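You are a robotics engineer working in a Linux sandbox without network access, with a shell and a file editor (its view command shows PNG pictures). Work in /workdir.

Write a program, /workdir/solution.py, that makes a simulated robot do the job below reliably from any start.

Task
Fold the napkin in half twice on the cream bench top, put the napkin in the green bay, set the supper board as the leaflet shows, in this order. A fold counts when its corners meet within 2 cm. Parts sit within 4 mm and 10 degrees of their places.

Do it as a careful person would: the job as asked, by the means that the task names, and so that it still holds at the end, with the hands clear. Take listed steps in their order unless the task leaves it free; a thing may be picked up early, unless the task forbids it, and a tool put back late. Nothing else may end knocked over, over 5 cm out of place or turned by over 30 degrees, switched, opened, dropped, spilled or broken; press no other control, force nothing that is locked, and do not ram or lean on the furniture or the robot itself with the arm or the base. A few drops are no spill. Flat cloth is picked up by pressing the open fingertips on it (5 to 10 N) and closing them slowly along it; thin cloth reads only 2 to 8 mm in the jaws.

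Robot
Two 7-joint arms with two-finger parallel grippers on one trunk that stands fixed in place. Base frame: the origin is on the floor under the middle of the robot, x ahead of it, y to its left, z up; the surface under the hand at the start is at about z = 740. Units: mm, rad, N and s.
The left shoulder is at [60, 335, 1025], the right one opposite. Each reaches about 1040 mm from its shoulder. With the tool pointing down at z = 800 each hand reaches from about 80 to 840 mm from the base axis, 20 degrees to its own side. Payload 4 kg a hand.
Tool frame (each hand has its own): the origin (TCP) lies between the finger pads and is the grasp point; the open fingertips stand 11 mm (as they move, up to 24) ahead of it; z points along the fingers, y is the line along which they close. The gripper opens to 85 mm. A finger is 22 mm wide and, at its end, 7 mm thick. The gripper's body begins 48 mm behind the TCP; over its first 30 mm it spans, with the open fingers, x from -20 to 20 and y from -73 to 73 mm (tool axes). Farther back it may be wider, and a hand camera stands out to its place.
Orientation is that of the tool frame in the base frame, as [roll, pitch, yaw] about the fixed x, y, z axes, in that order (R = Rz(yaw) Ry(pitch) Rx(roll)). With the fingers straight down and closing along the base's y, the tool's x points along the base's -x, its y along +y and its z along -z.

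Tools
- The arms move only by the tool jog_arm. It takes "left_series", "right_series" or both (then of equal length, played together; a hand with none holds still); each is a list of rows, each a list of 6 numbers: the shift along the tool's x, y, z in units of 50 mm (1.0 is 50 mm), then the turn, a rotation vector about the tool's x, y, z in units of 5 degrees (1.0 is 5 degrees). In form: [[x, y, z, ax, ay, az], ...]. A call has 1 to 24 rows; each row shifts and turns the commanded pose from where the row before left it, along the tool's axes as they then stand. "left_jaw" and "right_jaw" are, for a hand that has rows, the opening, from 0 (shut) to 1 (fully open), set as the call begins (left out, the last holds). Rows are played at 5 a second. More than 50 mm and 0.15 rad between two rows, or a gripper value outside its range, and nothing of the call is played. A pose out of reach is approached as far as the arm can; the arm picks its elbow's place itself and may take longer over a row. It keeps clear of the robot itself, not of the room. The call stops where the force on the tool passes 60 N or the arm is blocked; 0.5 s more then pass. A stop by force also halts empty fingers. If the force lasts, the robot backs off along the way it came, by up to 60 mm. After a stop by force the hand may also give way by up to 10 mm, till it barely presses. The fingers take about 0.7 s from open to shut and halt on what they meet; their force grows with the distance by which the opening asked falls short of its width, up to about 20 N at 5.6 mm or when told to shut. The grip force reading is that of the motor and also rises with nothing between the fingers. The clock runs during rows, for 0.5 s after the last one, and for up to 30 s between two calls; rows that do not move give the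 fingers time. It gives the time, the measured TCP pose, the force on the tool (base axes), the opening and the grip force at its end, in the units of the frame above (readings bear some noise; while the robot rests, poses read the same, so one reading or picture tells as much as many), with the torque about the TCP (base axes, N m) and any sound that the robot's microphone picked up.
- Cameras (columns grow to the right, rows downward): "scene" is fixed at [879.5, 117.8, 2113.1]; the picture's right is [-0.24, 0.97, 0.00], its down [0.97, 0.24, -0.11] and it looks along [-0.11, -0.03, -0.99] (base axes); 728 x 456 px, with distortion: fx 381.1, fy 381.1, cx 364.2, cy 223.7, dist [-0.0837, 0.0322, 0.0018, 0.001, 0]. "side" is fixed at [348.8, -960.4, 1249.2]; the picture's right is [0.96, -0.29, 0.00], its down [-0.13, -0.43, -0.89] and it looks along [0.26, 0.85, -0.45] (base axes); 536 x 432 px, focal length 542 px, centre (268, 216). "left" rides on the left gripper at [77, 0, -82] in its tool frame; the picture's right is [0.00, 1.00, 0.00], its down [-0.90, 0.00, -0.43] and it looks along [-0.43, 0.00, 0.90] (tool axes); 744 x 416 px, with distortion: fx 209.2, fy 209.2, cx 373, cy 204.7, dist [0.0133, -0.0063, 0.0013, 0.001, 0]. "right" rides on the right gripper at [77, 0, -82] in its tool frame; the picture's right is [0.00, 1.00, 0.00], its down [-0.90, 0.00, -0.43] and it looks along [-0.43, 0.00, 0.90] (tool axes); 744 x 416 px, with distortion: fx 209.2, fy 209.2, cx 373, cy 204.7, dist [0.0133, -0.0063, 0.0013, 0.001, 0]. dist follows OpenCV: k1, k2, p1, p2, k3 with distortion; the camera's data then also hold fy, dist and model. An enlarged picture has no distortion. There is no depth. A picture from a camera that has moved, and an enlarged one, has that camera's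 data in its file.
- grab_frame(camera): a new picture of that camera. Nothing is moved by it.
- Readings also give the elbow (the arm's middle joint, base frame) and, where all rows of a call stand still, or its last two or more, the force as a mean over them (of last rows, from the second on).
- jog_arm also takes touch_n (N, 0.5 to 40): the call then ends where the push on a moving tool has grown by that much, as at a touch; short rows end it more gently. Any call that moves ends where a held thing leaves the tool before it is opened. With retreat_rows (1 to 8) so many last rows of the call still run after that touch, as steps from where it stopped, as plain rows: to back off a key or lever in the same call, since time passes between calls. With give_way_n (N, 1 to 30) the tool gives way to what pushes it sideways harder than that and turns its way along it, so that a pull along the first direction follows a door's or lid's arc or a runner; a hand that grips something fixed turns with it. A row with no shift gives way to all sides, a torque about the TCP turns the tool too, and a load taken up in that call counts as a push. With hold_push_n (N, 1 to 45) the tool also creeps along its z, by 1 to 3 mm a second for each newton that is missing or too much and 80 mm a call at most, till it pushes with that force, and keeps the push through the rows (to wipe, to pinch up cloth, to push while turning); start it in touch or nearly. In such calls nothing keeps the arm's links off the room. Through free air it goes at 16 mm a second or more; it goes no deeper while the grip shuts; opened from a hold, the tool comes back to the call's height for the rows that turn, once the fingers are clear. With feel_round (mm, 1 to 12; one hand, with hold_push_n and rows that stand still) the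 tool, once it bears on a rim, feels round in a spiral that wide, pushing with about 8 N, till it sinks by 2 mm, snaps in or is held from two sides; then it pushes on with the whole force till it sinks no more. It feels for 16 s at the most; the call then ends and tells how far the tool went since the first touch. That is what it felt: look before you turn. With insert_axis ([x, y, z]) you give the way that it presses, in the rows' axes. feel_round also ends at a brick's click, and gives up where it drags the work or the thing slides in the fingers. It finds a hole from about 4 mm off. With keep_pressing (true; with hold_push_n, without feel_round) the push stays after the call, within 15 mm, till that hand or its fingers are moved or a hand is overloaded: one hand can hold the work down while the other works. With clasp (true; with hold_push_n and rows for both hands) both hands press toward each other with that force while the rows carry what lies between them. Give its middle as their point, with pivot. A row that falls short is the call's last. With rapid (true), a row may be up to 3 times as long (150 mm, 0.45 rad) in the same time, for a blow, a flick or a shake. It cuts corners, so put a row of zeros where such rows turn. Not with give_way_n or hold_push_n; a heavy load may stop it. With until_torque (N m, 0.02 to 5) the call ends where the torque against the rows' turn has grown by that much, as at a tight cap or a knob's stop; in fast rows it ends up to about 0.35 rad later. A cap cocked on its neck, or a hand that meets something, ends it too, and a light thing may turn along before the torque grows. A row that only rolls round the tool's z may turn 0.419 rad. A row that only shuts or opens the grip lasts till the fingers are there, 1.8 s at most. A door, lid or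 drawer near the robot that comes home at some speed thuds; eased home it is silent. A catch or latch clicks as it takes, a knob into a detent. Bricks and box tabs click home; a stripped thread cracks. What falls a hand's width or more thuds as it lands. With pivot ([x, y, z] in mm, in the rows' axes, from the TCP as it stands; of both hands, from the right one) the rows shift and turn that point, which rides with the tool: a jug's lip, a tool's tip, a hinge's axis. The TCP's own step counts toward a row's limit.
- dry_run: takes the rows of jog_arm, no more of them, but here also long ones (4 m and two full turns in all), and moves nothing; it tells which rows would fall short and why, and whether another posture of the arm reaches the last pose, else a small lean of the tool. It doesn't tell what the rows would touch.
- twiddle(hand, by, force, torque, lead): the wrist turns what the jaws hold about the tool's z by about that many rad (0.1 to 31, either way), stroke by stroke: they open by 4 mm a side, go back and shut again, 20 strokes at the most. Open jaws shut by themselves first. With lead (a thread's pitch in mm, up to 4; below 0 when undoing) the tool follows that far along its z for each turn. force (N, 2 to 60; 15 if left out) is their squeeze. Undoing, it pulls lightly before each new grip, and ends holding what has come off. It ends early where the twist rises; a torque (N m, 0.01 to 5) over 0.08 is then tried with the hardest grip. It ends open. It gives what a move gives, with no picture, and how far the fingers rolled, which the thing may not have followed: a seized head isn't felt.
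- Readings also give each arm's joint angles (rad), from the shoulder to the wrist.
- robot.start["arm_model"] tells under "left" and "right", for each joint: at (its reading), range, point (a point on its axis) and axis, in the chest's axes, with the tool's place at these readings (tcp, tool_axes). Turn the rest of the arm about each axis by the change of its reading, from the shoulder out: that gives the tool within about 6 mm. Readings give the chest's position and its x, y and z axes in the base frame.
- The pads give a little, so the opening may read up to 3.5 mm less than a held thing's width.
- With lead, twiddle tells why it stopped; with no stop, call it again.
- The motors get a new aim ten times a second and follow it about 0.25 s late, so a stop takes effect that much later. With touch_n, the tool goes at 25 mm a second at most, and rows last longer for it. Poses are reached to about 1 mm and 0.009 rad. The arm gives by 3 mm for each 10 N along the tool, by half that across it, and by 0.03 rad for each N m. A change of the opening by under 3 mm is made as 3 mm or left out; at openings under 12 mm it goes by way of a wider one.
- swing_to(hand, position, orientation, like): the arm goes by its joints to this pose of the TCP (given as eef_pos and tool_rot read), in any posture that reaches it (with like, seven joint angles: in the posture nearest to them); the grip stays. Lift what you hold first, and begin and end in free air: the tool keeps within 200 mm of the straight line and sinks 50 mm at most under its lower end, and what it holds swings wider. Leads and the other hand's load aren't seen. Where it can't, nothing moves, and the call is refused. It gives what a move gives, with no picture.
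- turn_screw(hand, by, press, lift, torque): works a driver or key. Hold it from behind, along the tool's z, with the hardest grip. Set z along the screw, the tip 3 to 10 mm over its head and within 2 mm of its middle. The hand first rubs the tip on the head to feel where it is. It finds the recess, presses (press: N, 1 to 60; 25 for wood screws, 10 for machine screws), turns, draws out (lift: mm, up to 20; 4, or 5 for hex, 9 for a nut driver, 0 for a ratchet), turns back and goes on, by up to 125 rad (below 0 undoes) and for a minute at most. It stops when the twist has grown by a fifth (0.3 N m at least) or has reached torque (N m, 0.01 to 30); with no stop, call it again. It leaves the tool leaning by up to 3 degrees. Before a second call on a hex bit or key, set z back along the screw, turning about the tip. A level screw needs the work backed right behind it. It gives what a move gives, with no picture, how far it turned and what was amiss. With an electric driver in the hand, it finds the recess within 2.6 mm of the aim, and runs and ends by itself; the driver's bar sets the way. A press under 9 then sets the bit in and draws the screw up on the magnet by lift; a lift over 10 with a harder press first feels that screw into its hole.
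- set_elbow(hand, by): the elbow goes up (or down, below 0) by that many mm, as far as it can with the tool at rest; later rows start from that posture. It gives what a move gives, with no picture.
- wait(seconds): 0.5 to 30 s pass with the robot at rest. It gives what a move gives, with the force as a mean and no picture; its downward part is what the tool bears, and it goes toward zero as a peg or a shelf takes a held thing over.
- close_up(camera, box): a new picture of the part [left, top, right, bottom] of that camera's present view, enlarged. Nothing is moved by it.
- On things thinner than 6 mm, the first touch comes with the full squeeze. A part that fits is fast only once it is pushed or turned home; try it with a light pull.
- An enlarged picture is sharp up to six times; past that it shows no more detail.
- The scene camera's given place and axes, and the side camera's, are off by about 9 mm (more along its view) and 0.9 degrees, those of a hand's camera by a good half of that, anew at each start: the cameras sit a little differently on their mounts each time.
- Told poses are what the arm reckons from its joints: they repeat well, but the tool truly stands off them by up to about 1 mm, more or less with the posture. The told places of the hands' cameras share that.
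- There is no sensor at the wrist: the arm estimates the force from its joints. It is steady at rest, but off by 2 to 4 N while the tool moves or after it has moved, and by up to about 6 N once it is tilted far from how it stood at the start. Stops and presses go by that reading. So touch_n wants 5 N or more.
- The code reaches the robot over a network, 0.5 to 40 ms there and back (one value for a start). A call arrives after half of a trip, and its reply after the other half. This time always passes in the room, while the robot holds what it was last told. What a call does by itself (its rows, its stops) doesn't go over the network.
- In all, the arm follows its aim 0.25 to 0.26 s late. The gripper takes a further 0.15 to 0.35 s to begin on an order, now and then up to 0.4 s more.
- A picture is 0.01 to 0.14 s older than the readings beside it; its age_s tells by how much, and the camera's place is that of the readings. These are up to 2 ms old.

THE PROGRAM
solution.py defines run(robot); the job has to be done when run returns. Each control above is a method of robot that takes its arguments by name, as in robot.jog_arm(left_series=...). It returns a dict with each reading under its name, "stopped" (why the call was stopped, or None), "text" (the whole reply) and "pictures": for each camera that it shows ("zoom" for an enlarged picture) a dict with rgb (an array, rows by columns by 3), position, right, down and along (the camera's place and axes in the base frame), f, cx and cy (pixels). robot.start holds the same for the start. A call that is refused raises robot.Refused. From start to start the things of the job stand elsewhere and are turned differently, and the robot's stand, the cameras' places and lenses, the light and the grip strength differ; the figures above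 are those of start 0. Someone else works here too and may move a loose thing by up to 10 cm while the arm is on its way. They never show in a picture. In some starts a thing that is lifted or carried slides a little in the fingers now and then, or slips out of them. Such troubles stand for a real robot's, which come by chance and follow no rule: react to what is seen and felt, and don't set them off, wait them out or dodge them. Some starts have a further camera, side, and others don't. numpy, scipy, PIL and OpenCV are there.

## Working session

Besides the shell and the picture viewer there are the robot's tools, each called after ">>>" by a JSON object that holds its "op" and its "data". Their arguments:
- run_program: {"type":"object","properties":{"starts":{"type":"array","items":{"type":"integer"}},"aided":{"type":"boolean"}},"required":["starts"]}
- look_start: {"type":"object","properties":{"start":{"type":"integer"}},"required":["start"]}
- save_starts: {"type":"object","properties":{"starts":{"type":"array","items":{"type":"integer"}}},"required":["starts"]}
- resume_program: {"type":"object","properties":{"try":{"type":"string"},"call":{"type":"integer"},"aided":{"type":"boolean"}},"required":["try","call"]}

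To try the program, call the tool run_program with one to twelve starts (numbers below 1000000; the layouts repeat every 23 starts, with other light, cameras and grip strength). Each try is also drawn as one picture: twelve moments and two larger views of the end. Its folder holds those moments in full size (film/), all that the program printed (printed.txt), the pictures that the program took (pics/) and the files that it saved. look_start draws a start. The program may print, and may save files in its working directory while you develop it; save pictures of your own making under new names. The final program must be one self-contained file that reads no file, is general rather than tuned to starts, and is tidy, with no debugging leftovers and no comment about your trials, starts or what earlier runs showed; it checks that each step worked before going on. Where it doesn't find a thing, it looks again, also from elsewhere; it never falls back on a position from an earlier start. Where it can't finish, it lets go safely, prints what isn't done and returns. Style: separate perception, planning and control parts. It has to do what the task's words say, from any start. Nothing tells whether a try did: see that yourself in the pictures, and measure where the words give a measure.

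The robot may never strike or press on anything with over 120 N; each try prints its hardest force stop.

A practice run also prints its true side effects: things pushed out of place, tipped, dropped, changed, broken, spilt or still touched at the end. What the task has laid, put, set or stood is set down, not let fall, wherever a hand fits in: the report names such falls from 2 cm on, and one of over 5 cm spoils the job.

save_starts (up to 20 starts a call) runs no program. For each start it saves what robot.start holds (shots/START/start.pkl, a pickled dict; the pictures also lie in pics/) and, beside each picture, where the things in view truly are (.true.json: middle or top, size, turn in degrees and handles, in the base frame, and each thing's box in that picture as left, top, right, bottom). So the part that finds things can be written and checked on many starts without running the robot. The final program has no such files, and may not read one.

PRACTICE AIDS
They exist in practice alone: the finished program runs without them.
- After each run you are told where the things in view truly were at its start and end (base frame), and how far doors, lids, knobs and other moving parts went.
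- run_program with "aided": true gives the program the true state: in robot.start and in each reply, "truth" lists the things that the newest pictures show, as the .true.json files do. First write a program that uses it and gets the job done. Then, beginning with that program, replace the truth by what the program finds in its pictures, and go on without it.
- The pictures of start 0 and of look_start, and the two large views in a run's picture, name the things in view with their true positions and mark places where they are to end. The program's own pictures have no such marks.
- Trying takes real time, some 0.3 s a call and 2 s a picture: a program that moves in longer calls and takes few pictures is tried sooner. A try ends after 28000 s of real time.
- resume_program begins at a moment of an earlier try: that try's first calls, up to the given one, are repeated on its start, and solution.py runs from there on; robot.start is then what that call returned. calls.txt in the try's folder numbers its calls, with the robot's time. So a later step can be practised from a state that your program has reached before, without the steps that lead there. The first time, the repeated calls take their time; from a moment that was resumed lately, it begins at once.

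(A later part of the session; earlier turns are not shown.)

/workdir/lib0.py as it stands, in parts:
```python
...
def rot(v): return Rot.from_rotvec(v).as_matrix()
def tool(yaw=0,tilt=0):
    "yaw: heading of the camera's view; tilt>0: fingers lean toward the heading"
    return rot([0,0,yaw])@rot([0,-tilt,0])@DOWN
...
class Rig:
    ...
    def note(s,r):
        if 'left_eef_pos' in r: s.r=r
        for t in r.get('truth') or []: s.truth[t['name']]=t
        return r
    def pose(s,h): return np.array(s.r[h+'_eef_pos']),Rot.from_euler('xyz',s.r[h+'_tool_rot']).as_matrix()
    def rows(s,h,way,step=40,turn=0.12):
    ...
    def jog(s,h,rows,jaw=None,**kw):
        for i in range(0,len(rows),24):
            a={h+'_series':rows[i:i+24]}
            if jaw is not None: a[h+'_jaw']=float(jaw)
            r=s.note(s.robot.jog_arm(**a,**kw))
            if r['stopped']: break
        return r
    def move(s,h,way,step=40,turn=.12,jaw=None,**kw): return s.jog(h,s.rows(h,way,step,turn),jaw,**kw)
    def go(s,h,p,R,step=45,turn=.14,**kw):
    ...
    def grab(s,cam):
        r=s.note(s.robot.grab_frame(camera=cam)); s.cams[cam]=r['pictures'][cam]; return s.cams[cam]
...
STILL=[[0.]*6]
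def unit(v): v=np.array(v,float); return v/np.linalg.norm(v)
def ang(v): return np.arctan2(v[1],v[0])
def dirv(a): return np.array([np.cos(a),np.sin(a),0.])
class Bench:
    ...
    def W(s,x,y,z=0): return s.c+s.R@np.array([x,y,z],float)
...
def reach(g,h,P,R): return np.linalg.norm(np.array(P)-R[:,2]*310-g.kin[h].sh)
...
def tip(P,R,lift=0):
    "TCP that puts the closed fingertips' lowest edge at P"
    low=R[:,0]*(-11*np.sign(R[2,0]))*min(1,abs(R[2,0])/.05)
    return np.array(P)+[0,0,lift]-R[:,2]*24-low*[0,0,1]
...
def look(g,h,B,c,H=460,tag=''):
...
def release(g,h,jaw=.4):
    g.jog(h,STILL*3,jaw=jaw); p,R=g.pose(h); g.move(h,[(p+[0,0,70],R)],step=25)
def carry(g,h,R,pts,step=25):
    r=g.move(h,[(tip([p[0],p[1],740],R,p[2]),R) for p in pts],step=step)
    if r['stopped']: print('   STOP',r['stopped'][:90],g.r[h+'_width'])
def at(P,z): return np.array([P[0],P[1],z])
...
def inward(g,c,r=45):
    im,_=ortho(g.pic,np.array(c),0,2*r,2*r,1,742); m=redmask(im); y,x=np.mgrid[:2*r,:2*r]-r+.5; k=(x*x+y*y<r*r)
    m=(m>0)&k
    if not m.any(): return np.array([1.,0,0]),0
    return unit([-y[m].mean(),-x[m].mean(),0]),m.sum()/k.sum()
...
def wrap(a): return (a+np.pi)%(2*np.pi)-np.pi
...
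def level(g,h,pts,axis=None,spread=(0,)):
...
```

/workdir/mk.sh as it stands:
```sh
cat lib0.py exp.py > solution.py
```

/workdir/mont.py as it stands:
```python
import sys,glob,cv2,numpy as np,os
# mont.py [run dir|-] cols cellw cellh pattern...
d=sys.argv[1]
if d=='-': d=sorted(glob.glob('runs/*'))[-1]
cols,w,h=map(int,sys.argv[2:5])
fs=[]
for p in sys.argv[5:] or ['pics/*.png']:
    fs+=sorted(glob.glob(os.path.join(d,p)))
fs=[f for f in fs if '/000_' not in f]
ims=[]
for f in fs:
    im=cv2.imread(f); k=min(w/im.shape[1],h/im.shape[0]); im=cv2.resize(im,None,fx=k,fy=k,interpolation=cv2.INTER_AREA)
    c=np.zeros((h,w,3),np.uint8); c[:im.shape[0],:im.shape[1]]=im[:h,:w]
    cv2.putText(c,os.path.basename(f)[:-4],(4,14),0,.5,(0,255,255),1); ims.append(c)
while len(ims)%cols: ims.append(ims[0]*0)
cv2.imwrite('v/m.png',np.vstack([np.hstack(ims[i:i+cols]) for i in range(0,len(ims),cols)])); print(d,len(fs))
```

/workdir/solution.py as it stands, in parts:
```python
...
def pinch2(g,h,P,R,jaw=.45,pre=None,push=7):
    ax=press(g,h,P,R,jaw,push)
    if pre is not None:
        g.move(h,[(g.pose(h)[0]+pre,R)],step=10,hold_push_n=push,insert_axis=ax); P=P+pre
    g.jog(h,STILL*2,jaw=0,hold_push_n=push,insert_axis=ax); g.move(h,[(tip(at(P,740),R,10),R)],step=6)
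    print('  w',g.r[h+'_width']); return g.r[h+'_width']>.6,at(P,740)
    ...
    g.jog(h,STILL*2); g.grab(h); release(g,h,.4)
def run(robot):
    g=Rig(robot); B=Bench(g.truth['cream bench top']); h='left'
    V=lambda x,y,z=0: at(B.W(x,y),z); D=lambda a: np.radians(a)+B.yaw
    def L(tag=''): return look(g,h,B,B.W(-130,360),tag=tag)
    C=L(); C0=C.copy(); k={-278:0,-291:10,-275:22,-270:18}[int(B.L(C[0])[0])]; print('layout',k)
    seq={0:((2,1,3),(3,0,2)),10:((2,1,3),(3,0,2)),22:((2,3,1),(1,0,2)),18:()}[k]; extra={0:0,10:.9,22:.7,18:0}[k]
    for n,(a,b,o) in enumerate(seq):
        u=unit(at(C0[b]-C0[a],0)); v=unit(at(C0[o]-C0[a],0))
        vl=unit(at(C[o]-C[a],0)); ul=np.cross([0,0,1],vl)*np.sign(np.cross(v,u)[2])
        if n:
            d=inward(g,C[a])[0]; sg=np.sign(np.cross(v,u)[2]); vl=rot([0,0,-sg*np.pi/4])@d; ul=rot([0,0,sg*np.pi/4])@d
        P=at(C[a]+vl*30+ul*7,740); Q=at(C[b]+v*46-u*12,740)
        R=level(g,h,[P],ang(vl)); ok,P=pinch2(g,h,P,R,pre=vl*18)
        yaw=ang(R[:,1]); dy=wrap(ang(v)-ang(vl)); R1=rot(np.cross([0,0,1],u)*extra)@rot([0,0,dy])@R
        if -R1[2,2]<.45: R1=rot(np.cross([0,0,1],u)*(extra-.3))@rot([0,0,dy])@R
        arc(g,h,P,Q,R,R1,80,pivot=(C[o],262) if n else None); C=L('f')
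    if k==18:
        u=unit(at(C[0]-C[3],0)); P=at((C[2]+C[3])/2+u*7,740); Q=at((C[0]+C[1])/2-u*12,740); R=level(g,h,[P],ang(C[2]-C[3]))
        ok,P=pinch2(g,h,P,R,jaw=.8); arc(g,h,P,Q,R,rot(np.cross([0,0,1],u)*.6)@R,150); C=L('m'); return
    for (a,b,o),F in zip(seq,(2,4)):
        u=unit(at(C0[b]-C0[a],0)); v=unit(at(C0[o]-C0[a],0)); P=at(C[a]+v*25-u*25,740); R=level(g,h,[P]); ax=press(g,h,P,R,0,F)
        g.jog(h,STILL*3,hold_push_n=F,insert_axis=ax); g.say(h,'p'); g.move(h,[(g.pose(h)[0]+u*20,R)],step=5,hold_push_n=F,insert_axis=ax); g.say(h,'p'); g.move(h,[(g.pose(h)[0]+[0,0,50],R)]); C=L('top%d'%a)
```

>>> {"op": "resume_program", "data": {"try": "013_start10", "call": 72, "aided": true}}

```text
start 10: the program ran to its end; ended at 194 s after 54 calls; force stops 0; side effects: none; picture: runs/015_start10/film.png
truly, at the start (base frame, mm): napkin middle [674.0, 239.0, 755.0], its own corners [[711.0, 274.0, 741.0], [757.0, 208.0, 752.0], [683.0, 139.0, 741.0], [564.0, 319.0, 741.0]], 35% lying open; cream bench top top [840.0, 30.0, 740.0], turned -90.0 degrees; green bay top [762.0, -252.0, 752.0], turned 93.0 degrees; milk bottle middle [644.0, -483.0, 786.0], turned -134.0 degrees; candle holder middle [562.0, -15.0, 757.0], turned -120.0 degrees; clementine middle [575.0, -113.0, 760.0], turned -84.0 degrees; mince pie middle [586.0, -213.0, 751.0], turned -72.0 degrees; mince pie middle [574.0, -307.0, 751.0], turned -66.0 degrees; candle middle [839.0, -455.0, 766.0], turned 6.0 degrees; candle ring middle [534.0, 66.0, 744.0], turned 114.0 degrees; carrot middle [667.0, -416.0, 749.0], turned -1.0 degrees; candle rest middle [555.0, -390.0, 748.0], turned -90.0 degrees
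truly, at the end (base frame, mm): napkin middle [582.0, 350.0, 746.0], its own corners [[525.0, 190.0, 749.0], [523.0, 500.0, 741.0], [528.0, 490.0, 749.0], [566.0, 228.0, 749.0]], 42% lying open; cream bench top top [840.0, 30.0, 740.0], turned -90.0 degrees; green bay top [762.0, -252.0, 752.0], turned 93.0 degrees; milk bottle middle [644.0, -483.0, 786.0], turned -134.0 degrees; candle holder middle [562.0, -15.0, 757.0], turned -120.0 degrees; clementine middle [575.0, -113.0, 760.0], turned -84.0 degrees; mince pie middle [586.0, -213.0, 751.0], turned -72.0 degrees; mince pie middle [574.0, -307.0, 751.0], turned -66.0 degrees; candle middle [839.0, -455.0, 766.0], turned 6.0 degrees; candle ring middle [534.0, 66.0, 744.0], turned 114.0 degrees; carrot middle [667.0, -416.0, 749.0], turned -1.0 degrees; candle rest middle [555.0, -390.0, 748.0], turned -90.0 degrees
0  -291,160,12 -304,470,1 4,483,12 14,175,7 752.0 0.97
layout 10
  w 2.0
1 f -287,157,6 -298,471,1 -308,460,10 -55,331,1 770.0 0.53
  w 2.4
2 f -299,160,10 -297,471,1 -291,458,13 -259,196,11 781.0 0.42
p t 174.6 [575.3 464.5 765.9] F [ 0.3 -0.7  2.6] w 0.0 g 23.0 
p t 175.9 [554.5 463.4 766.2] F [ 1.2 -0.5  0. ] w 0.0 g 23.3 
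3 top2 -296,159,10 -319,469,1 -313,459,9 -258,198,10 783.0 0.42
p t 188.2 [607.1 254.1 765.5] F [-0.5 -0.4  3.1] w 0.0 g 22.5 
p t 189.5 [588.6 253.3 765.3] F [ 2.3 -0.6  4. ] w 0.0 g 22.2 
4 top3 -315,160,9 -317,470,1 -312,460,9 -274,198,9 783.0 0.42
```

>>> {"op": "resume_program", "data": {"try": "013_start22", "call": 63, "aided": true}}

```text
start 22: the program ran to its end; ended at 181 s after 55 calls; force stops 0; side effects: none; picture: runs/016_start22/film.png
truly, at the start (base frame, mm): napkin middle [679.0, 279.0, 755.0], its own corners [[693.0, 316.0, 741.0], [759.0, 264.0, 741.0], [729.0, 183.0, 741.0], [563.0, 349.0, 741.0]], 32% lying open; cream bench top top [840.0, 30.0, 740.0], turned -90.0 degrees; green bay top [730.0, -40.0, 752.0], turned -90.0 degrees; milk bottle middle [807.0, -398.0, 786.0], turned 10.0 degrees; candle holder middle [546.0, 18.0, 757.0], turned -20.0 degrees; clementine middle [564.0, -260.0, 760.0], turned 80.0 degrees; mince pie middle [555.0, -170.0, 751.0], turned -174.0 degrees; mince pie middle [547.0, -462.0, 751.0], turned 96.0 degrees; candle middle [886.0, -457.0, 766.0], turned 94.0 degrees; candle ring middle [577.0, 118.0, 744.0], turned 115.0 degrees; carrot middle [708.0, -403.0, 749.0], turned -2.0 degrees; candle rest middle [555.0, -390.0, 748.0], turned -90.0 degrees; supper board middle [730.0, -140.0, 753.0], turned -90.0 degrees
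truly, at the end (base frame, mm): napkin middle [730.0, 306.0, 743.0], its own corners [[566.0, 165.0, 749.0], [693.0, 312.0, 744.0], [855.0, 499.0, 746.0], [876.0, 189.0, 747.0]], 67% lying open; cream bench top top [840.0, 30.0, 740.0], turned -90.0 degrees; green bay top [730.0, -40.0, 752.0], turned -90.0 degrees; milk bottle middle [807.0, -398.0, 786.0], turned 10.0 degrees; candle holder middle [546.0, 18.0, 757.0], turned -20.0 degrees; clementine middle [564.0, -260.0, 760.0], turned 80.0 degrees; mince pie middle [555.0, -170.0, 751.0], turned -174.0 degrees; mince pie middle [547.0, -462.0, 751.0], turned 96.0 degrees; candle middle [886.0, -457.0, 766.0], turned 94.0 degrees; candle ring middle [577.0, 118.0, 744.0], turned 115.0 degrees; carrot middle [708.0, -403.0, 749.0], turned -2.0 degrees; candle rest middle [555.0, -390.0, 748.0], turned -90.0 degrees; supper board middle [730.0, -140.0, 753.0], turned -90.0 degrees
0  -275,149,10 -287,456,1 24,479,5 36,166,6 750.0 0.96
layout 22
  GO short 56.291268487837954 [0.17, 1.47, 0.58, 0.26, 0.23, 1.56, -1.7] [0.122, 1.466, 0.806, 0.038, -0.033, 1.667, -1.445] None
  w 0.0
  GO short 4.868295931655395 [0.45, 0.18, 0.66, 1.64, -0.19, 0.93, 0.18] [0.443, 0.187, 0.653, 1.62, -0.183, 0.941, 0.169] None
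1 f -275,149,10 -287,456,1 24,479,5 36,166,6 750.0 0.96
  w 2.2
2 f -275,149,11 -148,296,5 24,477,8 36,166,6 761.0 0.68
p t 162.1 [830.9 528.8 766.4] F [-0.1  1.3  2.1] w 0.0 g 28.9 
p t 163.6 [831.8 509.5 766.8] F [-0.7  0.3  1.4] w 0.0 g 29.3 
3 top2 -275,149,11 -148,296,5 24,477,8 36,166,6 761.0 0.68
p t 175.4 [716.3 352.4 765.5] F [0.3 1.2 4. ] w 0.0 g 31.5 
p t 176.9 [717.4 334.1 765.6] F [-0.1  3.3  5.1] w 0.0 g 31.8 
4 top1 -274,135,9 -147,282,4 15,469,6 36,159,7 760.0 0.67
```

>>> {"op": "resume_program", "data": {"try": "013_start18", "call": 81, "aided": true}}

```text
start 18: the program ran to its end; ended at 165 s after 19 calls; force stops 0; side effects: none; picture: runs/017_start18/film.png
truly, at the start (base frame, mm): napkin middle [682.0, 228.0, 756.0], its own corners [[714.0, 276.0, 741.0], [754.0, 191.0, 743.0], [693.0, 154.0, 741.0], [586.0, 336.0, 741.0]], 33% lying open; cream bench top top [840.0, -70.0, 740.0], turned -90.0 degrees; green bay top [730.0, -140.0, 752.0], turned -90.0 degrees; milk bottle middle [878.0, -549.0, 786.0], turned 5.0 degrees; candle holder middle [545.0, -153.0, 757.0], turned 11.0 degrees; clementine middle [553.0, -233.0, 760.0], turned -90.0 degrees; mince pie middle [537.0, -352.0, 751.0], turned -63.0 degrees; mince pie middle [782.0, -513.0, 751.0], turned 120.0 degrees; candle middle [610.0, -549.0, 766.0], turned -123.0 degrees; candle ring middle [545.0, 40.0, 744.0], turned 165.0 degrees; carrot middle [656.0, -494.0, 749.0], turned 1.0 degrees; candle rest middle [555.0, -490.0, 748.0], turned -90.0 degrees; supper board middle [730.0, -240.0, 753.0], turned -90.0 degrees
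truly, at the end (base frame, mm): napkin middle [625.0, 230.0, 751.0], its own corners [[598.0, 71.0, 750.0], [582.0, 377.0, 741.0], [672.0, 265.0, 776.0], [671.0, 263.0, 773.0]], 35% lying open; cream bench top top [840.0, -70.0, 740.0], turned -90.0 degrees; green bay top [730.0, -140.0, 752.0], turned -90.0 degrees; milk bottle middle [878.0, -549.0, 786.0], turned 5.0 degrees; candle holder middle [545.0, -153.0, 757.0], turned 11.0 degrees; clementine middle [553.0, -233.0, 760.0], turned -90.0 degrees; mince pie middle [537.0, -352.0, 751.0], turned -63.0 degrees; mince pie middle [782.0, -513.0, 751.0], turned 120.0 degrees; candle middle [610.0, -549.0, 766.0], turned -123.0 degrees; candle ring middle [545.0, 40.0, 744.0], turned 165.0 degrees; carrot middle [656.0, -494.0, 749.0], turned 1.0 degrees; candle rest middle [555.0, -490.0, 748.0], turned -90.0 degrees; supper board middle [730.0, -240.0, 753.0], turned -90.0 degrees
0  -270,140,12 -292,448,1 22,467,1 34,157,4 752.0 0.97
layout 18
  w 2.4
1 m -242,141,10 -258,447,1 -168,335,36 -169,333,33 787.0 0.35
```

```bash
cd /workdir; cat > cm.py <<'E'
import sys,glob,cv2,numpy as np,os
# cm.py cell x0 y0 x1 y1 globs... -> montage of crops
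w=int(sys.argv[1]); x0,y0,x1,y1=map(int,sys.argv[2:6]); ims=[]; h=int(w*(y1-y0)/(x1-x0))
for p in sys.argv[6:]:
    for f in sorted(glob.glob('runs/'+p)):
        im=cv2.resize(cv2.imread(f)[y0:y1,x0:x1],(w,h),interpolation=cv2.INTER_AREA); cv2.putText(im,f.split('start')[1].replace('/pics','')[:-4],(3,14),0,.5,(0,0,0),2); ims.append(im)
cols=min(1500//w,len(ims))
while len(ims)%cols: ims.append(ims[0]*0)
cv2.imwrite('v/m.png',np.vstack([np.hstack(ims[i:i+cols]) for i in range(0,len(ims),cols)]))
E
python3 cm.py 370 130 110 400 380 '01[4567]*/o0[12].png'; ls runs/015*/pics
```

```text
092_zoom.json
092_zoom.png
095_left.json
095_left.png
096_zoom.json
096_zoom.png
109_left.json
109_left.png
114_zoom.json
114_zoom.png
126_left.json
126_left.png
132_zoom.json
132_zoom.png
143_zoom.json
143_zoom.png
155_zoom.json
155_zoom.png
```

View /workdir/v/m.png

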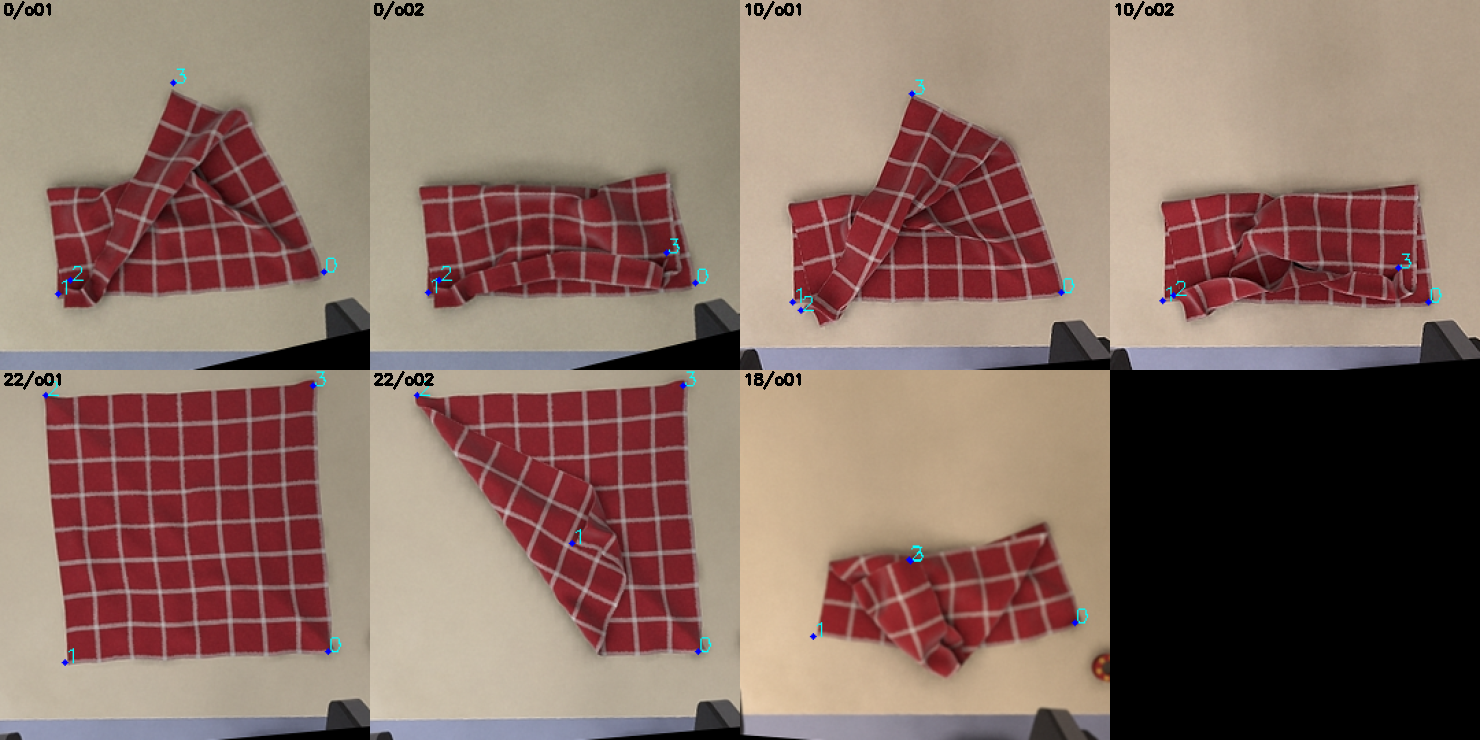

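```bash
cd /workdir
python3 - <<'E'
s=open('exp.py').read()
i=s.index('def run(robot)')
open('lib0.py','a').write(s[:i])
E
cat > exp.py <<'E'
def ridge(g,h,P,ax,inw,side,H,sphere,y_end,rest=0):
    R=level(g,h,[P],ang(ax)); ok,P=pinch2(g,h,P,R,jaw=.5); way=[]
    pts=[(0,z) for z in np.linspace(20,H,7)]+[(y_end*np.sin(a),8+(H-8)*np.cos(a)) for a in np.linspace(0,np.pi/2,9)[1:]]
    O=P+inw*sphere
    for y,z in pts:
        q=O-inw*np.sqrt(sphere**2-z*z-y*y)+side*y; way.append((tip(at(q,740),R,z),R))
    g.move(h,way,step=25); g.jog(h,STILL*2); release(g,h,.4)
def run(robot):
    g=Rig(robot); B=Bench(g.truth['cream bench top']); h='left'
    V=lambda x,y,z=0: at(B.W(x,y),z); D=lambda a: np.radians(a)+B.yaw
    def L(tag=''): return look(g,h,B,B.W(-130,360),tag=tag)
    C=L(); C0=C.copy(); k={-278:0,-291:10,-275:22,-270:18}[int(B.L(C[0])[0])]; print('layout',k)
    if k in(0,10):
        ax=unit(at(C[1]-C[0],0)); inw=unit(at(C[3]-C[0],0)); M=at((C[0]+C[1])/2+inw*8,740)
        ridge(g,h,M,ax,inw,ax,175 if k==0 else 150,300,120); C=L('r1')
        Mn=g.last if 0 else M+ax*120+inw*25
        ax2=unit(at(C[2]-C[3],0)); in2=np.cross([0,0,1],ax2); P=at((C[2]+C[3])/2+in2*8,740)
        R=level(g,h,[P],ang(ax2)); ok,P=pinch2(g,h,P,R,jaw=.5); a0=ang(P-Mn); a1=ang(inw); way=[]; H=170
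        for f,z in [(0,z) for z in np.linspace(20,H,7)]+[(np.sin(a),8+(H-8)*np.cos(a)) for a in np.linspace(0,np.pi/2,9)[1:]]:
            q=Mn+dirv(a0+(a1+.05-a0)*f)*np.sqrt(292**2-z*z); way.append((tip(at(q,740),R,z),R))
        g.move(h,way,step=25); g.jog(h,STILL*2); release(g,h,.4); C=L('r2')
    else:
        for n,(a,b,o) in enumerate(((2,3,1),(1,0,2))):
            u=unit(at(C0[b]-C0[a],0)); v=unit(at(C0[o]-C0[a],0)); sg=np.sign(np.cross(v,u)[2]); ul,vl=u,v
            if n: d=inward(g,C[a])[0]; vl=rot([0,0,-sg*np.pi/4])@d; ul=rot([0,0,sg*np.pi/4])@d
            P=at(C[a]+vl*12+ul*27,740); Q=at(C[b]+v*12-u*46,740)
            R=level(g,h,[P,Q],ang(ul)); ok,P=pinch2(g,h,P,R,jaw=.45); R1=level(g,h,[Q+u*70],ang(u))
            if R1[:,1]@(rot([0,0,wrap(ang(u)-ang(ul))])@R[:,1])<0: R1=R1@rot([0,0,np.pi])
            w=Rot.from_matrix(R1@R.T).as_rotvec(); way=[]
            for s in np.linspace(0,1,15)[1:]:
                f=(1-np.cos(np.pi*s))/2; q=at(P+(Q-P)*f,8+(130 if k==22 else 90)*np.sin(np.pi*s)); Rk=rot(w*f)@R
                if n:
                    d=q-at(C[o],0); r=np.linalg.norm(d[:2]); m=np.sqrt(298**2-q[2]**2)
                    if r>m: q[:2]=C[o][:2]+d[:2]*m/r
                way.append((tip(at(q,740),Rk,q[2]),Rk))
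            g.move(h,way,step=25); g.jog(h,STILL*3,jaw=.5)
            g.move(h,[(tip(Q,R1,8),R1),(tip(Q+u*80,R1,8),R1)],step=10); g.move(h,[(g.pose(h)[0]+[0,0,50],R1)]); C=L('f')
E
sh mk.sh
```

```text
(no output)
```

>>> {"op": "resume_program", "data": {"try": "013_start0", "call": 63, "aided": true}}

```text
start 0: the program ran to its end; ended at 165 s after 32 calls; force stops 0; side effects: none; picture: runs/018_start0/film.png
truly, at the start (base frame, mm): napkin middle [689.0, 391.0, 754.0], its own corners [[719.0, 417.0, 740.0], [767.0, 352.0, 741.0], [667.0, 270.0, 744.0], [620.0, 516.0, 741.0]], 35% lying open; cream bench top top [840.0, 130.0, 740.0], turned -90.0 degrees; green bay top [730.0, 60.0, 752.0], turned -90.0 degrees; milk bottle middle [681.0, -400.0, 786.0], turned -165.0 degrees; candle holder middle [556.0, 103.0, 757.0], turned 154.0 degrees; clementine middle [570.0, 15.0, 760.0], turned -110.0 degrees; mince pie middle [563.0, -109.0, 751.0], turned -1.0 degrees; mince pie middle [565.0, -211.0, 751.0], turned -168.0 degrees; candle middle [641.0, -319.0, 766.0], turned 61.0 degrees; candle ring middle [579.0, 197.0, 744.0], turned -71.0 degrees; carrot middle [768.0, -303.0, 749.0], turned 20.0 degrees; candle rest middle [555.0, -290.0, 748.0], turned -90.0 degrees; supper board middle [730.0, -40.0, 753.0], turned -90.0 degrees
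truly, at the end (base frame, mm): napkin middle [733.0, 470.0, 749.0], its own corners [[582.0, 488.0, 742.0], [664.0, 466.0, 747.0], [846.0, 563.0, 741.0], [825.0, 309.0, 742.0]], 52% lying open; cream bench top top [840.0, 130.0, 740.0], turned -90.0 degrees; green bay top [730.0, 60.0, 752.0], turned -90.0 degrees; milk bottle middle [681.0, -400.0, 786.0], turned -165.0 degrees; candle holder middle [556.0, 103.0, 757.0], turned 154.0 degrees; clementine middle [570.0, 15.0, 760.0], turned -110.0 degrees; mince pie middle [563.0, -109.0, 751.0], turned -1.0 degrees; mince pie middle [565.0, -211.0, 751.0], turned -168.0 degrees; candle middle [641.0, -319.0, 766.0], turned 61.0 degrees; candle ring middle [579.0, 197.0, 744.0], turned -71.0 degrees; carrot middle [768.0, -303.0, 749.0], turned 20.0 degrees; candle rest middle [555.0, -290.0, 748.0], turned -90.0 degrees; supper board middle [730.0, -40.0, 753.0], turned -90.0 degrees
0  -278,159,1 -283,465,1 27,481,1 35,166,1 748.0 0.96
layout 0
  w 2.1
1 r1 -257,368,3 -203,343,4 -35,470,1 -41,178,1 774.0 0.57
  w 7.1
2 r2 -258,358,2 -176,336,7 6,433,1 -15,179,2 771.0 0.52
```

>>> {"op": "resume_program", "data": {"try": "013_start22", "call": 63, "aided": true}}

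```text
start 22: the program ran to its end; ended at 163 s after 32 calls; force stops 0; side effects: none; picture: runs/019_start22/film.png
truly, at the start (base frame, mm): napkin middle [679.0, 279.0, 755.0], its own corners [[693.0, 316.0, 741.0], [759.0, 264.0, 741.0], [729.0, 183.0, 741.0], [563.0, 349.0, 741.0]], 32% lying open; cream bench top top [840.0, 30.0, 740.0], turned -90.0 degrees; green bay top [730.0, -40.0, 752.0], turned -90.0 degrees; milk bottle middle [807.0, -398.0, 786.0], turned 10.0 degrees; candle holder middle [546.0, 18.0, 757.0], turned -20.0 degrees; clementine middle [564.0, -260.0, 760.0], turned 80.0 degrees; mince pie middle [555.0, -170.0, 751.0], turned -174.0 degrees; mince pie middle [547.0, -462.0, 751.0], turned 96.0 degrees; candle middle [886.0, -457.0, 766.0], turned 94.0 degrees; candle ring middle [577.0, 118.0, 744.0], turned 115.0 degrees; carrot middle [708.0, -403.0, 749.0], turned -2.0 degrees; candle rest middle [555.0, -390.0, 748.0], turned -90.0 degrees; supper board middle [730.0, -140.0, 753.0], turned -90.0 degrees
truly, at the end (base frame, mm): napkin middle [723.0, 278.0, 746.0], its own corners [[566.0, 205.0, 743.0], [573.0, 242.0, 751.0], [864.0, 245.0, 760.0], [881.0, 209.0, 744.0]], 44% lying open; cream bench top top [840.0, 30.0, 740.0], turned -90.0 degrees; green bay top [730.0, -40.0, 752.0], turned -90.0 degrees; milk bottle middle [807.0, -398.0, 786.0], turned 10.0 degrees; candle holder middle [546.0, 18.0, 757.0], turned -20.0 degrees; clementine middle [564.0, -260.0, 760.0], turned 80.0 degrees; mince pie middle [555.0, -170.0, 751.0], turned -174.0 degrees; mince pie middle [547.0, -462.0, 751.0], turned 96.0 degrees; candle middle [886.0, -457.0, 766.0], turned 94.0 degrees; candle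 ring middle [577.0, 118.0, 744.0], turned 115.0 degrees; carrot middle [708.0, -403.0, 749.0], turned -2.0 degrees; candle rest middle [555.0, -390.0, 748.0], turned -90.0 degrees; supper board middle [730.0, -140.0, 753.0], turned -90.0 degrees
0  -275,149,10 -287,456,1 24,479,5 36,166,6 750.0 0.96
layout 22
  w 1.4
1 f -271,163,2 -135,439,1 42,196,20 43,180,4 772.0 0.59
  w 2.2
2 f -274,175,3 -267,212,11 24,215,20 41,179,4 775.0 0.44
```

```bash
cd /workdir; python3 cm.py 370 70 90 400 400 '01[89]*/o0[12].png'
```

```text
(no output)
```

View /workdir/v/m.png

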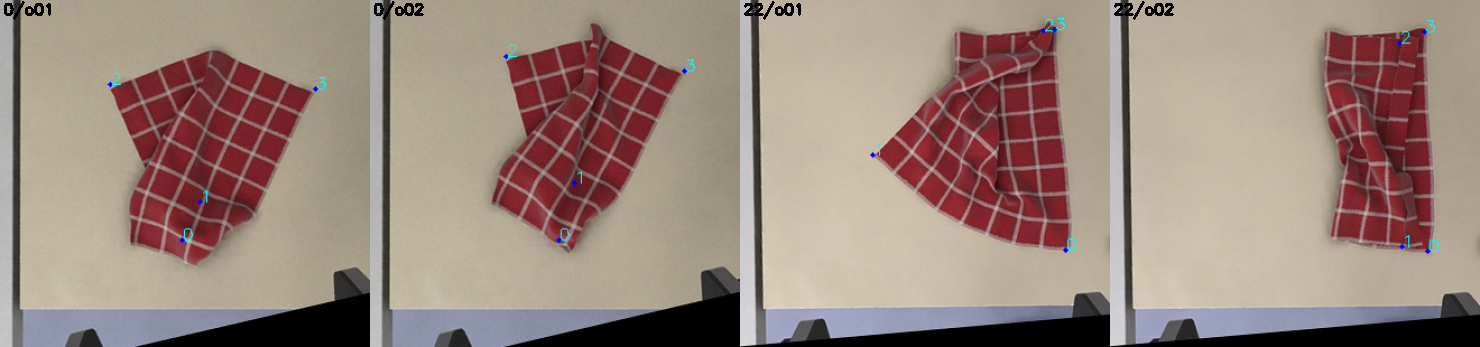

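```bash
cd /workdir
cat >> lib0.py <<'E'
def move2(g,ways,step=30,turn=.12,jaw=None):
    hs=list(ways); cur={h:g.pose(h) for h in hs}; rows={h:[] for h in hs}
    for i in range(len(ways[hs[0]])):
        w={h:Rot.from_matrix(cur[h][1].T@ways[h][i][1]).as_rotvec() for h in hs}; d={h:ways[h][i][0]-cur[h][0] for h in hs}
        n=int(max(1,*[np.ceil(np.linalg.norm(d[h])/step) for h in hs],*[np.ceil(np.linalg.norm(w[h])/turn) for h in hs]))
        for h in hs:
            R=cur[h][1]
            for k in range(n): rows[h].append([float(x) for x in np.r_[R.T@d[h]/n/50,w[h]/n/np.radians(5)]]); R=R@rot(w[h]/n)
            cur[h]=(ways[h][i][0],R)
    for i in range(0,len(rows[hs[0]]),24):
        a={h+'_series':rows[h][i:i+24] for h in hs}
        if jaw is not None: a.update({h+'_jaw':float(jaw) for h in hs})
        r=g.note(g.robot.jog_arm(**a))
        if r['stopped']: print('  STOP',r['stopped'][:80]); break
    e=[round(float(np.linalg.norm(g.pose(h)[0]-cur[h][0]))) for h in hs]
    if max(e)>4: print('  short',e)
def leaned(g,h,P,R):
    "R leaned further outward until the fingertips reach P"
    out=unit(at(P-g.kin[h].sh,0)); ax=np.cross(out,[0,0,1.])
    for t in np.radians(np.arange(0,60,1.)):
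        Q=rot(ax*t)@R
        if reach(g,h,P-Q[:,2]*24,Q)<718: break
    return Q
def tp(g,h,P,R):
    R=leaned(g,h,at(P,740+P[2]),R); return tip(at(P,740),R,P[2]),R
def park(g,h,B):
    sh=g.kin[h].sh; p=np.array([420,sh[1]*1.0,1050.]) if abs(B.yaw)<.1 else np.array([420,sh[1]*1.0,1050.]); g.go(h,p,tool(np.pi))
E
cat > exp.py <<'E'
def edge_grip(g,h,c,along,inw,jaw=.45):
    best=None
    for da in np.radians([0,10,-10,20,-20,30,-30,45,-45]):
        P=at(c+along*(27+3*abs(np.sin(da)))+inw*(8+19*abs(np.sin(da))),740); R=level(g,h,[P],ang(along)+da); t=np.arccos(min(1,-R[2,2])); cost=t+abs(da)*.8+(reach(g,h,P+[0,0,24],R)>716)*9
        if best is None or cost<best[0]: best=(cost,P,R,da,t)
    _,P,R,da,t=best; print('  grip',h,np.degrees([da,t]))
    for k in range(3):
        ok,P=pinch2(g,h,P,R,jaw=jaw)
        if ok: break
        P=P+inw*3+along*3
    return P,R
def run(robot):
    g=Rig(robot); B=Bench(g.truth['cream bench top']); h='left'
    V=lambda x,y,z=0: at(B.W(x,y),z); D=lambda a: np.radians(a)+B.yaw
    def L(tag=''): return look(g,h,B,B.W(-130,360),tag=tag)
    C=L(); C0=C.copy(); k={-278:0,-291:10,-275:22,-270:18}[int(B.L(C[0])[0])]; print('layout',k)
    e=unit(at(C[1]-C[0],0)); w=np.cross(e,[0,0,1.])
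    Pr,Rr=edge_grip(g,'right',C[0],e,w); Pl,Rl=edge_grip(g,'left',C[1],-e,w)
    half=(312-2*46)/2+8; ir=(Pr-C[0])@w; il=(Pl-C[1])@w
    def both(pts,step=30): move2(g,{'right':[tp(g,'right',V(x+ir-8,320-half,z),Rr) for x,z in pts],'left':[tp(g,'left',V(x+il-8,320+half,z),Rl) for x,z in pts]},step)
    def peek(tag):
        g.grab('left'); g.grab('right')
        if 'side' in robot.start['pictures'] or 1:
            try: g.grab('side')
            except Exception: pass
        print(tag,*['%d,%d,%d'%tuple(B.L(c)) for c in g.truth['napkin']['own_corners']],g.r['left_width'],g.r['right_width'])
    both([(-280,30),(-240,200),(-260,300),(-300,335)]); robot.wait(seconds=1); peek('hang')
    both([(-285,310),(-120,150)],20); peek('half')
    both([(-200,110),(-275,30),(-285,12)],20); peek('down')
    move2(g,{h:[g.pose(h)]*3 for h in('left','right')},jaw=.45)
    move2(g,{h:[(g.pose(h)[0]+[0,0,70],g.pose(h)[1])] for h in('left','right')})
    park(g,'right',B); L('f')
E
sh mk.sh
```

```text
(no output)
```

>>> {"op": "resume_program", "data": {"try": "013_start0", "call": 63, "aided": true}}

```text
start 0: the program ran to its end; ended at 161 s after 35 calls; force stops 0; side effects: none; picture: runs/020_start0/film.png
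truly, at the start (base frame, mm): napkin middle [689.0, 391.0, 754.0], its own corners [[719.0, 417.0, 740.0], [767.0, 352.0, 741.0], [667.0, 270.0, 744.0], [620.0, 516.0, 741.0]], 35% lying open; cream bench top top [840.0, 130.0, 740.0], turned -90.0 degrees; green bay top [730.0, 60.0, 752.0], turned -90.0 degrees; milk bottle middle [681.0, -400.0, 786.0], turned -165.0 degrees; candle holder middle [556.0, 103.0, 757.0], turned 154.0 degrees; clementine middle [570.0, 15.0, 760.0], turned -110.0 degrees; mince pie middle [563.0, -109.0, 751.0], turned -1.0 degrees; mince pie middle [565.0, -211.0, 751.0], turned -168.0 degrees; candle middle [641.0, -319.0, 766.0], turned 61.0 degrees; candle ring middle [579.0, 197.0, 744.0], turned -71.0 degrees; carrot middle [768.0, -303.0, 749.0], turned 20.0 degrees; candle rest middle [555.0, -290.0, 748.0], turned -90.0 degrees; supper board middle [730.0, -40.0, 753.0], turned -90.0 degrees
truly, at the end (base frame, mm): napkin middle [645.0, 462.0, 743.0], its own corners [[540.0, 327.0, 741.0], [546.0, 577.0, 741.0], [610.0, 631.0, 743.0], [585.0, 317.0, 740.0]], 54% lying open; cream bench top top [840.0, 130.0, 740.0], turned -90.0 degrees; green bay top [730.0, 60.0, 752.0], turned -90.0 degrees; milk bottle middle [681.0, -400.0, 786.0], turned -165.0 degrees; candle holder middle [556.0, 103.0, 757.0], turned 154.0 degrees; clementine middle [570.0, 15.0, 760.0], turned -110.0 degrees; mince pie middle [563.0, -109.0, 751.0], turned -1.0 degrees; mince pie middle [565.0, -211.0, 751.0], turned -168.0 degrees; candle middle [641.0, -319.0, 766.0], turned 61.0 degrees; candle ring middle [579.0, 197.0, 744.0], turned -71.0 degrees; carrot middle [768.0, -303.0, 749.0], turned 20.0 degrees; candle rest middle [555.0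, -290.0, 748.0], turned -90.0 degrees
0  -278,159,1 -283,465,1 27,481,1 35,166,1 748.0 0.96
layout 0
  grip right [10.  32.5]
  w 2.1
  grip left [0. 0.]
  w 2.3
hang -313,199,329 -310,445,323 -315,492,67 -275,189,46 2.1 2.1
half -135,204,144 -128,443,136 -231,501,4 -255,189,3 2.1 2.1
down -300,198,8 -294,445,1 -230,501,3 -255,188,0 2.1 2.1
1 f -300,197,1 -294,447,1 -230,501,3 -255,187,0 765.0 0.54
```

```bash
cd /workdir; python3 mont.py - 3 500 300 'pics/*left.png' 'pics/*right.png' 'pics/*side.png' o01.png
```

```text
runs/020_start0 11
```

View /workdir/v/m.png

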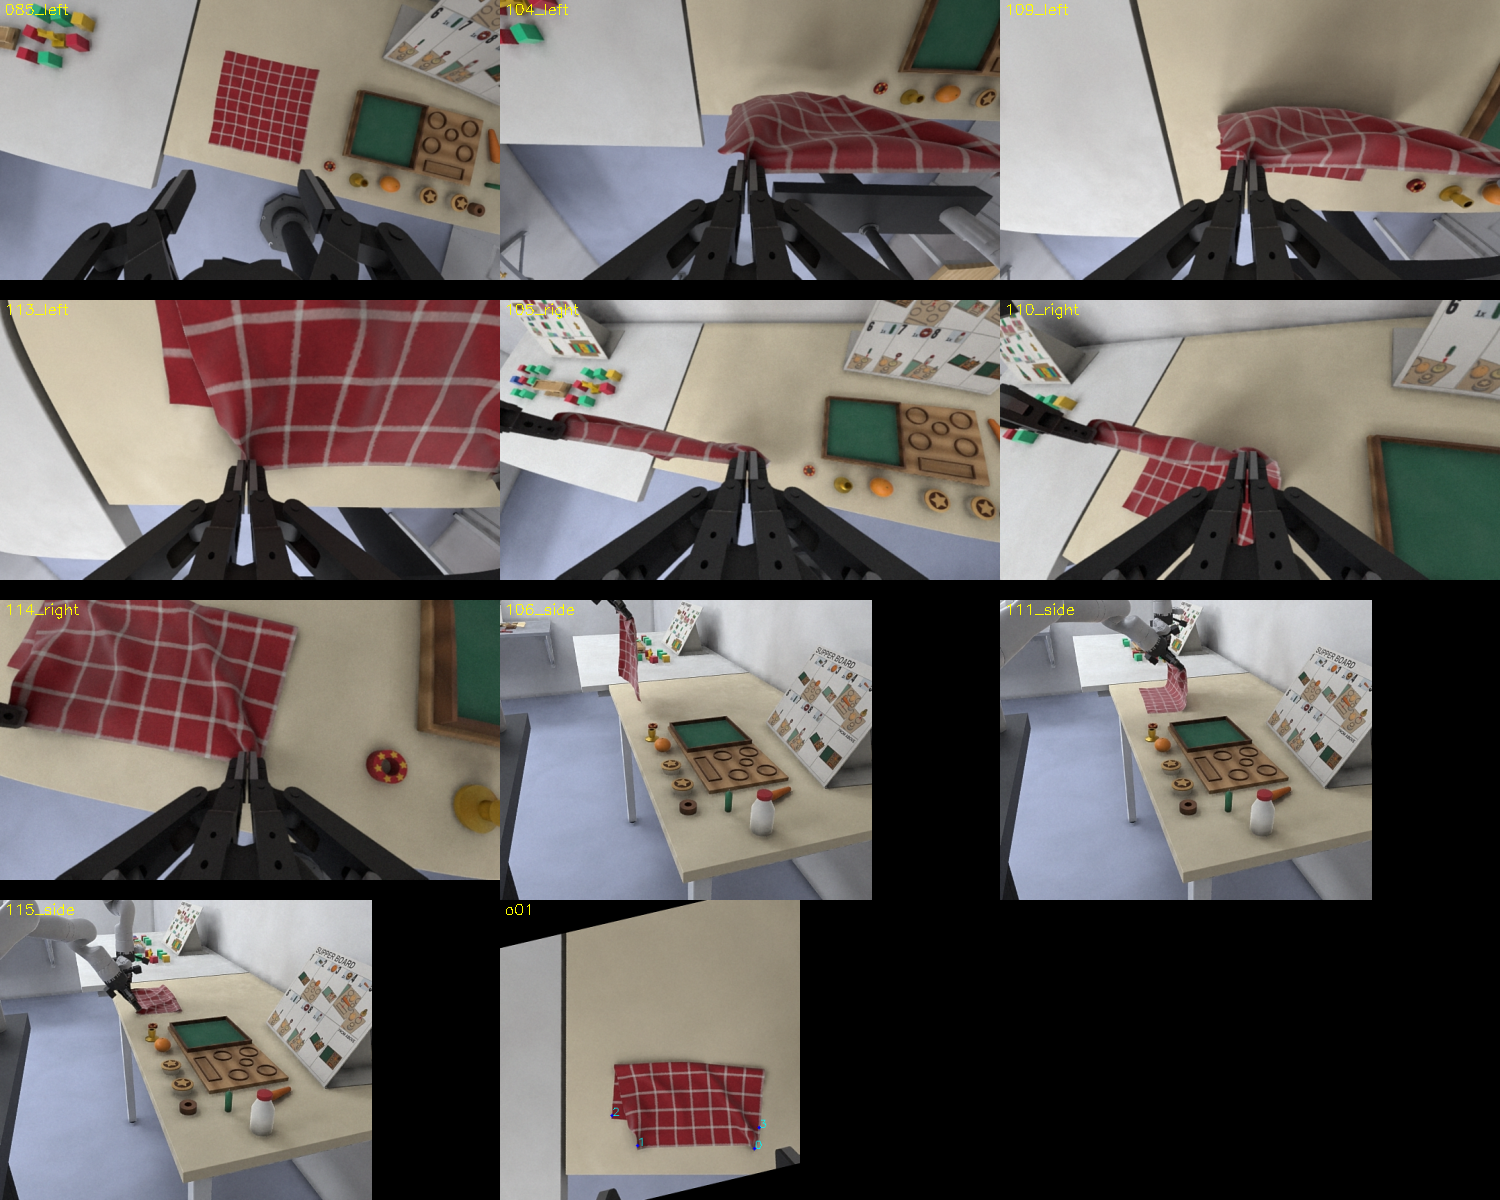

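```bash
cd /workdir
python3 - <<'E'
s=open('exp.py').read()
i=s.index('def run(robot)')
open('lib0.py','a').write(s[:i])
E
cat > exp.py <<'E'
def run(robot):
    g=Rig(robot); B=Bench(g.truth['cream bench top']); h='left'; HS=('left','right')
    V=lambda x,y,z=0: at(B.W(x,y),z); D=lambda a: np.radians(a)+B.yaw
    def L(tag=''): return look(g,h,B,B.W(-130,360),tag=tag)
    C=L(); C0=C.copy(); k={-278:0,-291:10,-275:22,-270:18}[int(B.L(C[0])[0])]; print('layout',k)
    e=unit(at(C[1]-C[0],0)); w=np.cross(e,[0,0,1.])
    Pr,Rr=edge_grip(g,'right',C[0],e,w); Pl,Rl=edge_grip(g,'left',C[1],-e,w)
    half=(312-2*46)/2+8; ir=(Pr-C[0])@w; il=(Pl-C[1])@w; a0=ang(e)
    def both(pts,step=30,c=V(0,320),a=D(90),hf=half):
        e=dirv(a); w=np.cross(e,[0,0,1.]); T=rot([0,0,a-a0])
        move2(g,{'right':[tp(g,'right',at(c+w*(x+ir)-e*hf,z),T@Rr) for x,z in pts],'left':[tp(g,'left',at(c+w*(x+il)+e*hf,z),T@Rl) for x,z in pts]},step)
    def peek(tag):
        g.grab('left'); C=np.array(g.truth['napkin']['own_corners'])
        print(tag,*['%d,%d,%d'%tuple(B.L(c)) for c in C],g.r['left_width'],g.r['right_width']); return C
    both([(-280,30),(-240,200),(-270,290),(-320,315)]); robot.wait(seconds=1)
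    both([(-315,290),(-160,135)],20); C=peek('half')
    c=at((C[2]+C[3])/2,0); a=ang(C[2]-C[3])
    both([(80,100),(10,30),(0,7)],20,c,a); peek('down')
    if k in(0,22):
        move2(g,{h:[g.pose(h)]*3 for h in HS},jaw=.1 if k==0 else .16)
        both([(0,6)],5,c,a,half+50)
    else:
        both([(0,1)],5,c,a); 
        for j,d in ((.15,6),(.3,12),(.45,19)):
            move2(g,{h:[g.pose(h)]*2 for h in HS},jaw=j); both([(0,1)],5,c,a,half+d); print(g.r['left_ft_force'],g.r['right_ft_force'])
    move2(g,{h:[(g.pose(h)[0]+[0,0,70],g.pose(h)[1])] for h in HS})
    park(g,'right',B); C=L('f')
    e=unit(at(C[1]+C[2]-C[0]-C[3],0)); w=np.cross(e,[0,0,1.]); P=at(C.mean(0)+w*70,740); R=level(g,h,[P],ang(e))
    ok,P=pinch2(g,h,P,R,jaw=.55)
    carry(g,h,R,[at(P,100),at(P-e*40,175),at(P-e*20,150),at(P+e*130,15),at(P+e*140,6)],20); release(g,h,.3); C=L('r')
E
sh mk.sh
```

```text
(no output)
```

>>> {"op": "resume_program", "data": {"try": "013_start0", "call": 63, "aided": true}}

```text
start 0: the program ran to its end; ended at 185 s after 41 calls; force stops 0; side effects: none; picture: runs/021_start0/film.png
truly, at the start (base frame, mm): napkin middle [689.0, 391.0, 754.0], its own corners [[719.0, 417.0, 740.0], [767.0, 352.0, 741.0], [667.0, 270.0, 744.0], [620.0, 516.0, 741.0]], 35% lying open; cream bench top top [840.0, 130.0, 740.0], turned -90.0 degrees; green bay top [730.0, 60.0, 752.0], turned -90.0 degrees; milk bottle middle [681.0, -400.0, 786.0], turned -165.0 degrees; candle holder middle [556.0, 103.0, 757.0], turned 154.0 degrees; clementine middle [570.0, 15.0, 760.0], turned -110.0 degrees; mince pie middle [563.0, -109.0, 751.0], turned -1.0 degrees; mince pie middle [565.0, -211.0, 751.0], turned -168.0 degrees; candle middle [641.0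, -319.0, 766.0], turned 61.0 degrees; candle ring middle [579.0, 197.0, 744.0], turned -71.0 degrees; carrot middle [768.0, -303.0, 749.0], turned 20.0 degrees; candle rest middle [555.0, -290.0, 748.0], turned -90.0 degrees; supper board middle [730.0, -40.0, 753.0], turned -90.0 degrees
truly, at the end (base frame, mm): napkin middle [628.0, 582.0, 746.0], its own corners [[532.0, 523.0, 741.0], [547.0, 546.0, 741.0], [538.0, 542.0, 741.0], [575.0, 491.0, 747.0]], 27% lying open; cream bench top top [840.0, 130.0, 740.0], turned -90.0 degrees; green bay top [730.0, 60.0, 752.0], turned -90.0 degrees; milk bottle middle [681.0, -400.0, 786.0], turned -165.0 degrees; candle holder middle [556.0, 103.0, 757.0], turned 154.0 degrees; clementine middle [570.0, 15.0, 760.0], turned -110.0 degrees; mince pie middle [563.0, -109.0, 751.0], turned -1.0 degrees; mince pie middle [565.0, -211.0, 751.0], turned -168.0 degrees; candle middle [641.0, -319.0, 766.0], turned 61.0 degrees; candle ring middle [579.0, 197.0, 744.0], turned -71.0 degrees; carrot middle [768.0, -303.0, 749.0], turned 20.0 degrees; candle rest middle [555.0, -290.0, 748.0], turned -90.0 degrees
0  -278,159,1 -283,465,1 27,481,1 35,166,1 748.0 0.96
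layout 0
  grip right [10.  32.5]
  w 2.1
  grip left [0. 0.]
  w 2.1
half -167,202,129 -160,443,122 -283,501,5 -309,189,2 2.1 2.1
down -314,227,1 -286,476,2 -284,502,3 -308,188,2 2.1 2.1
1 f -344,247,1 -273,538,1 -289,526,2 -313,211,2 756.0 0.52
  w 10.3
2 r -308,393,1 -293,416,1 -302,412,1 -265,361,7 776.0 0.27
```

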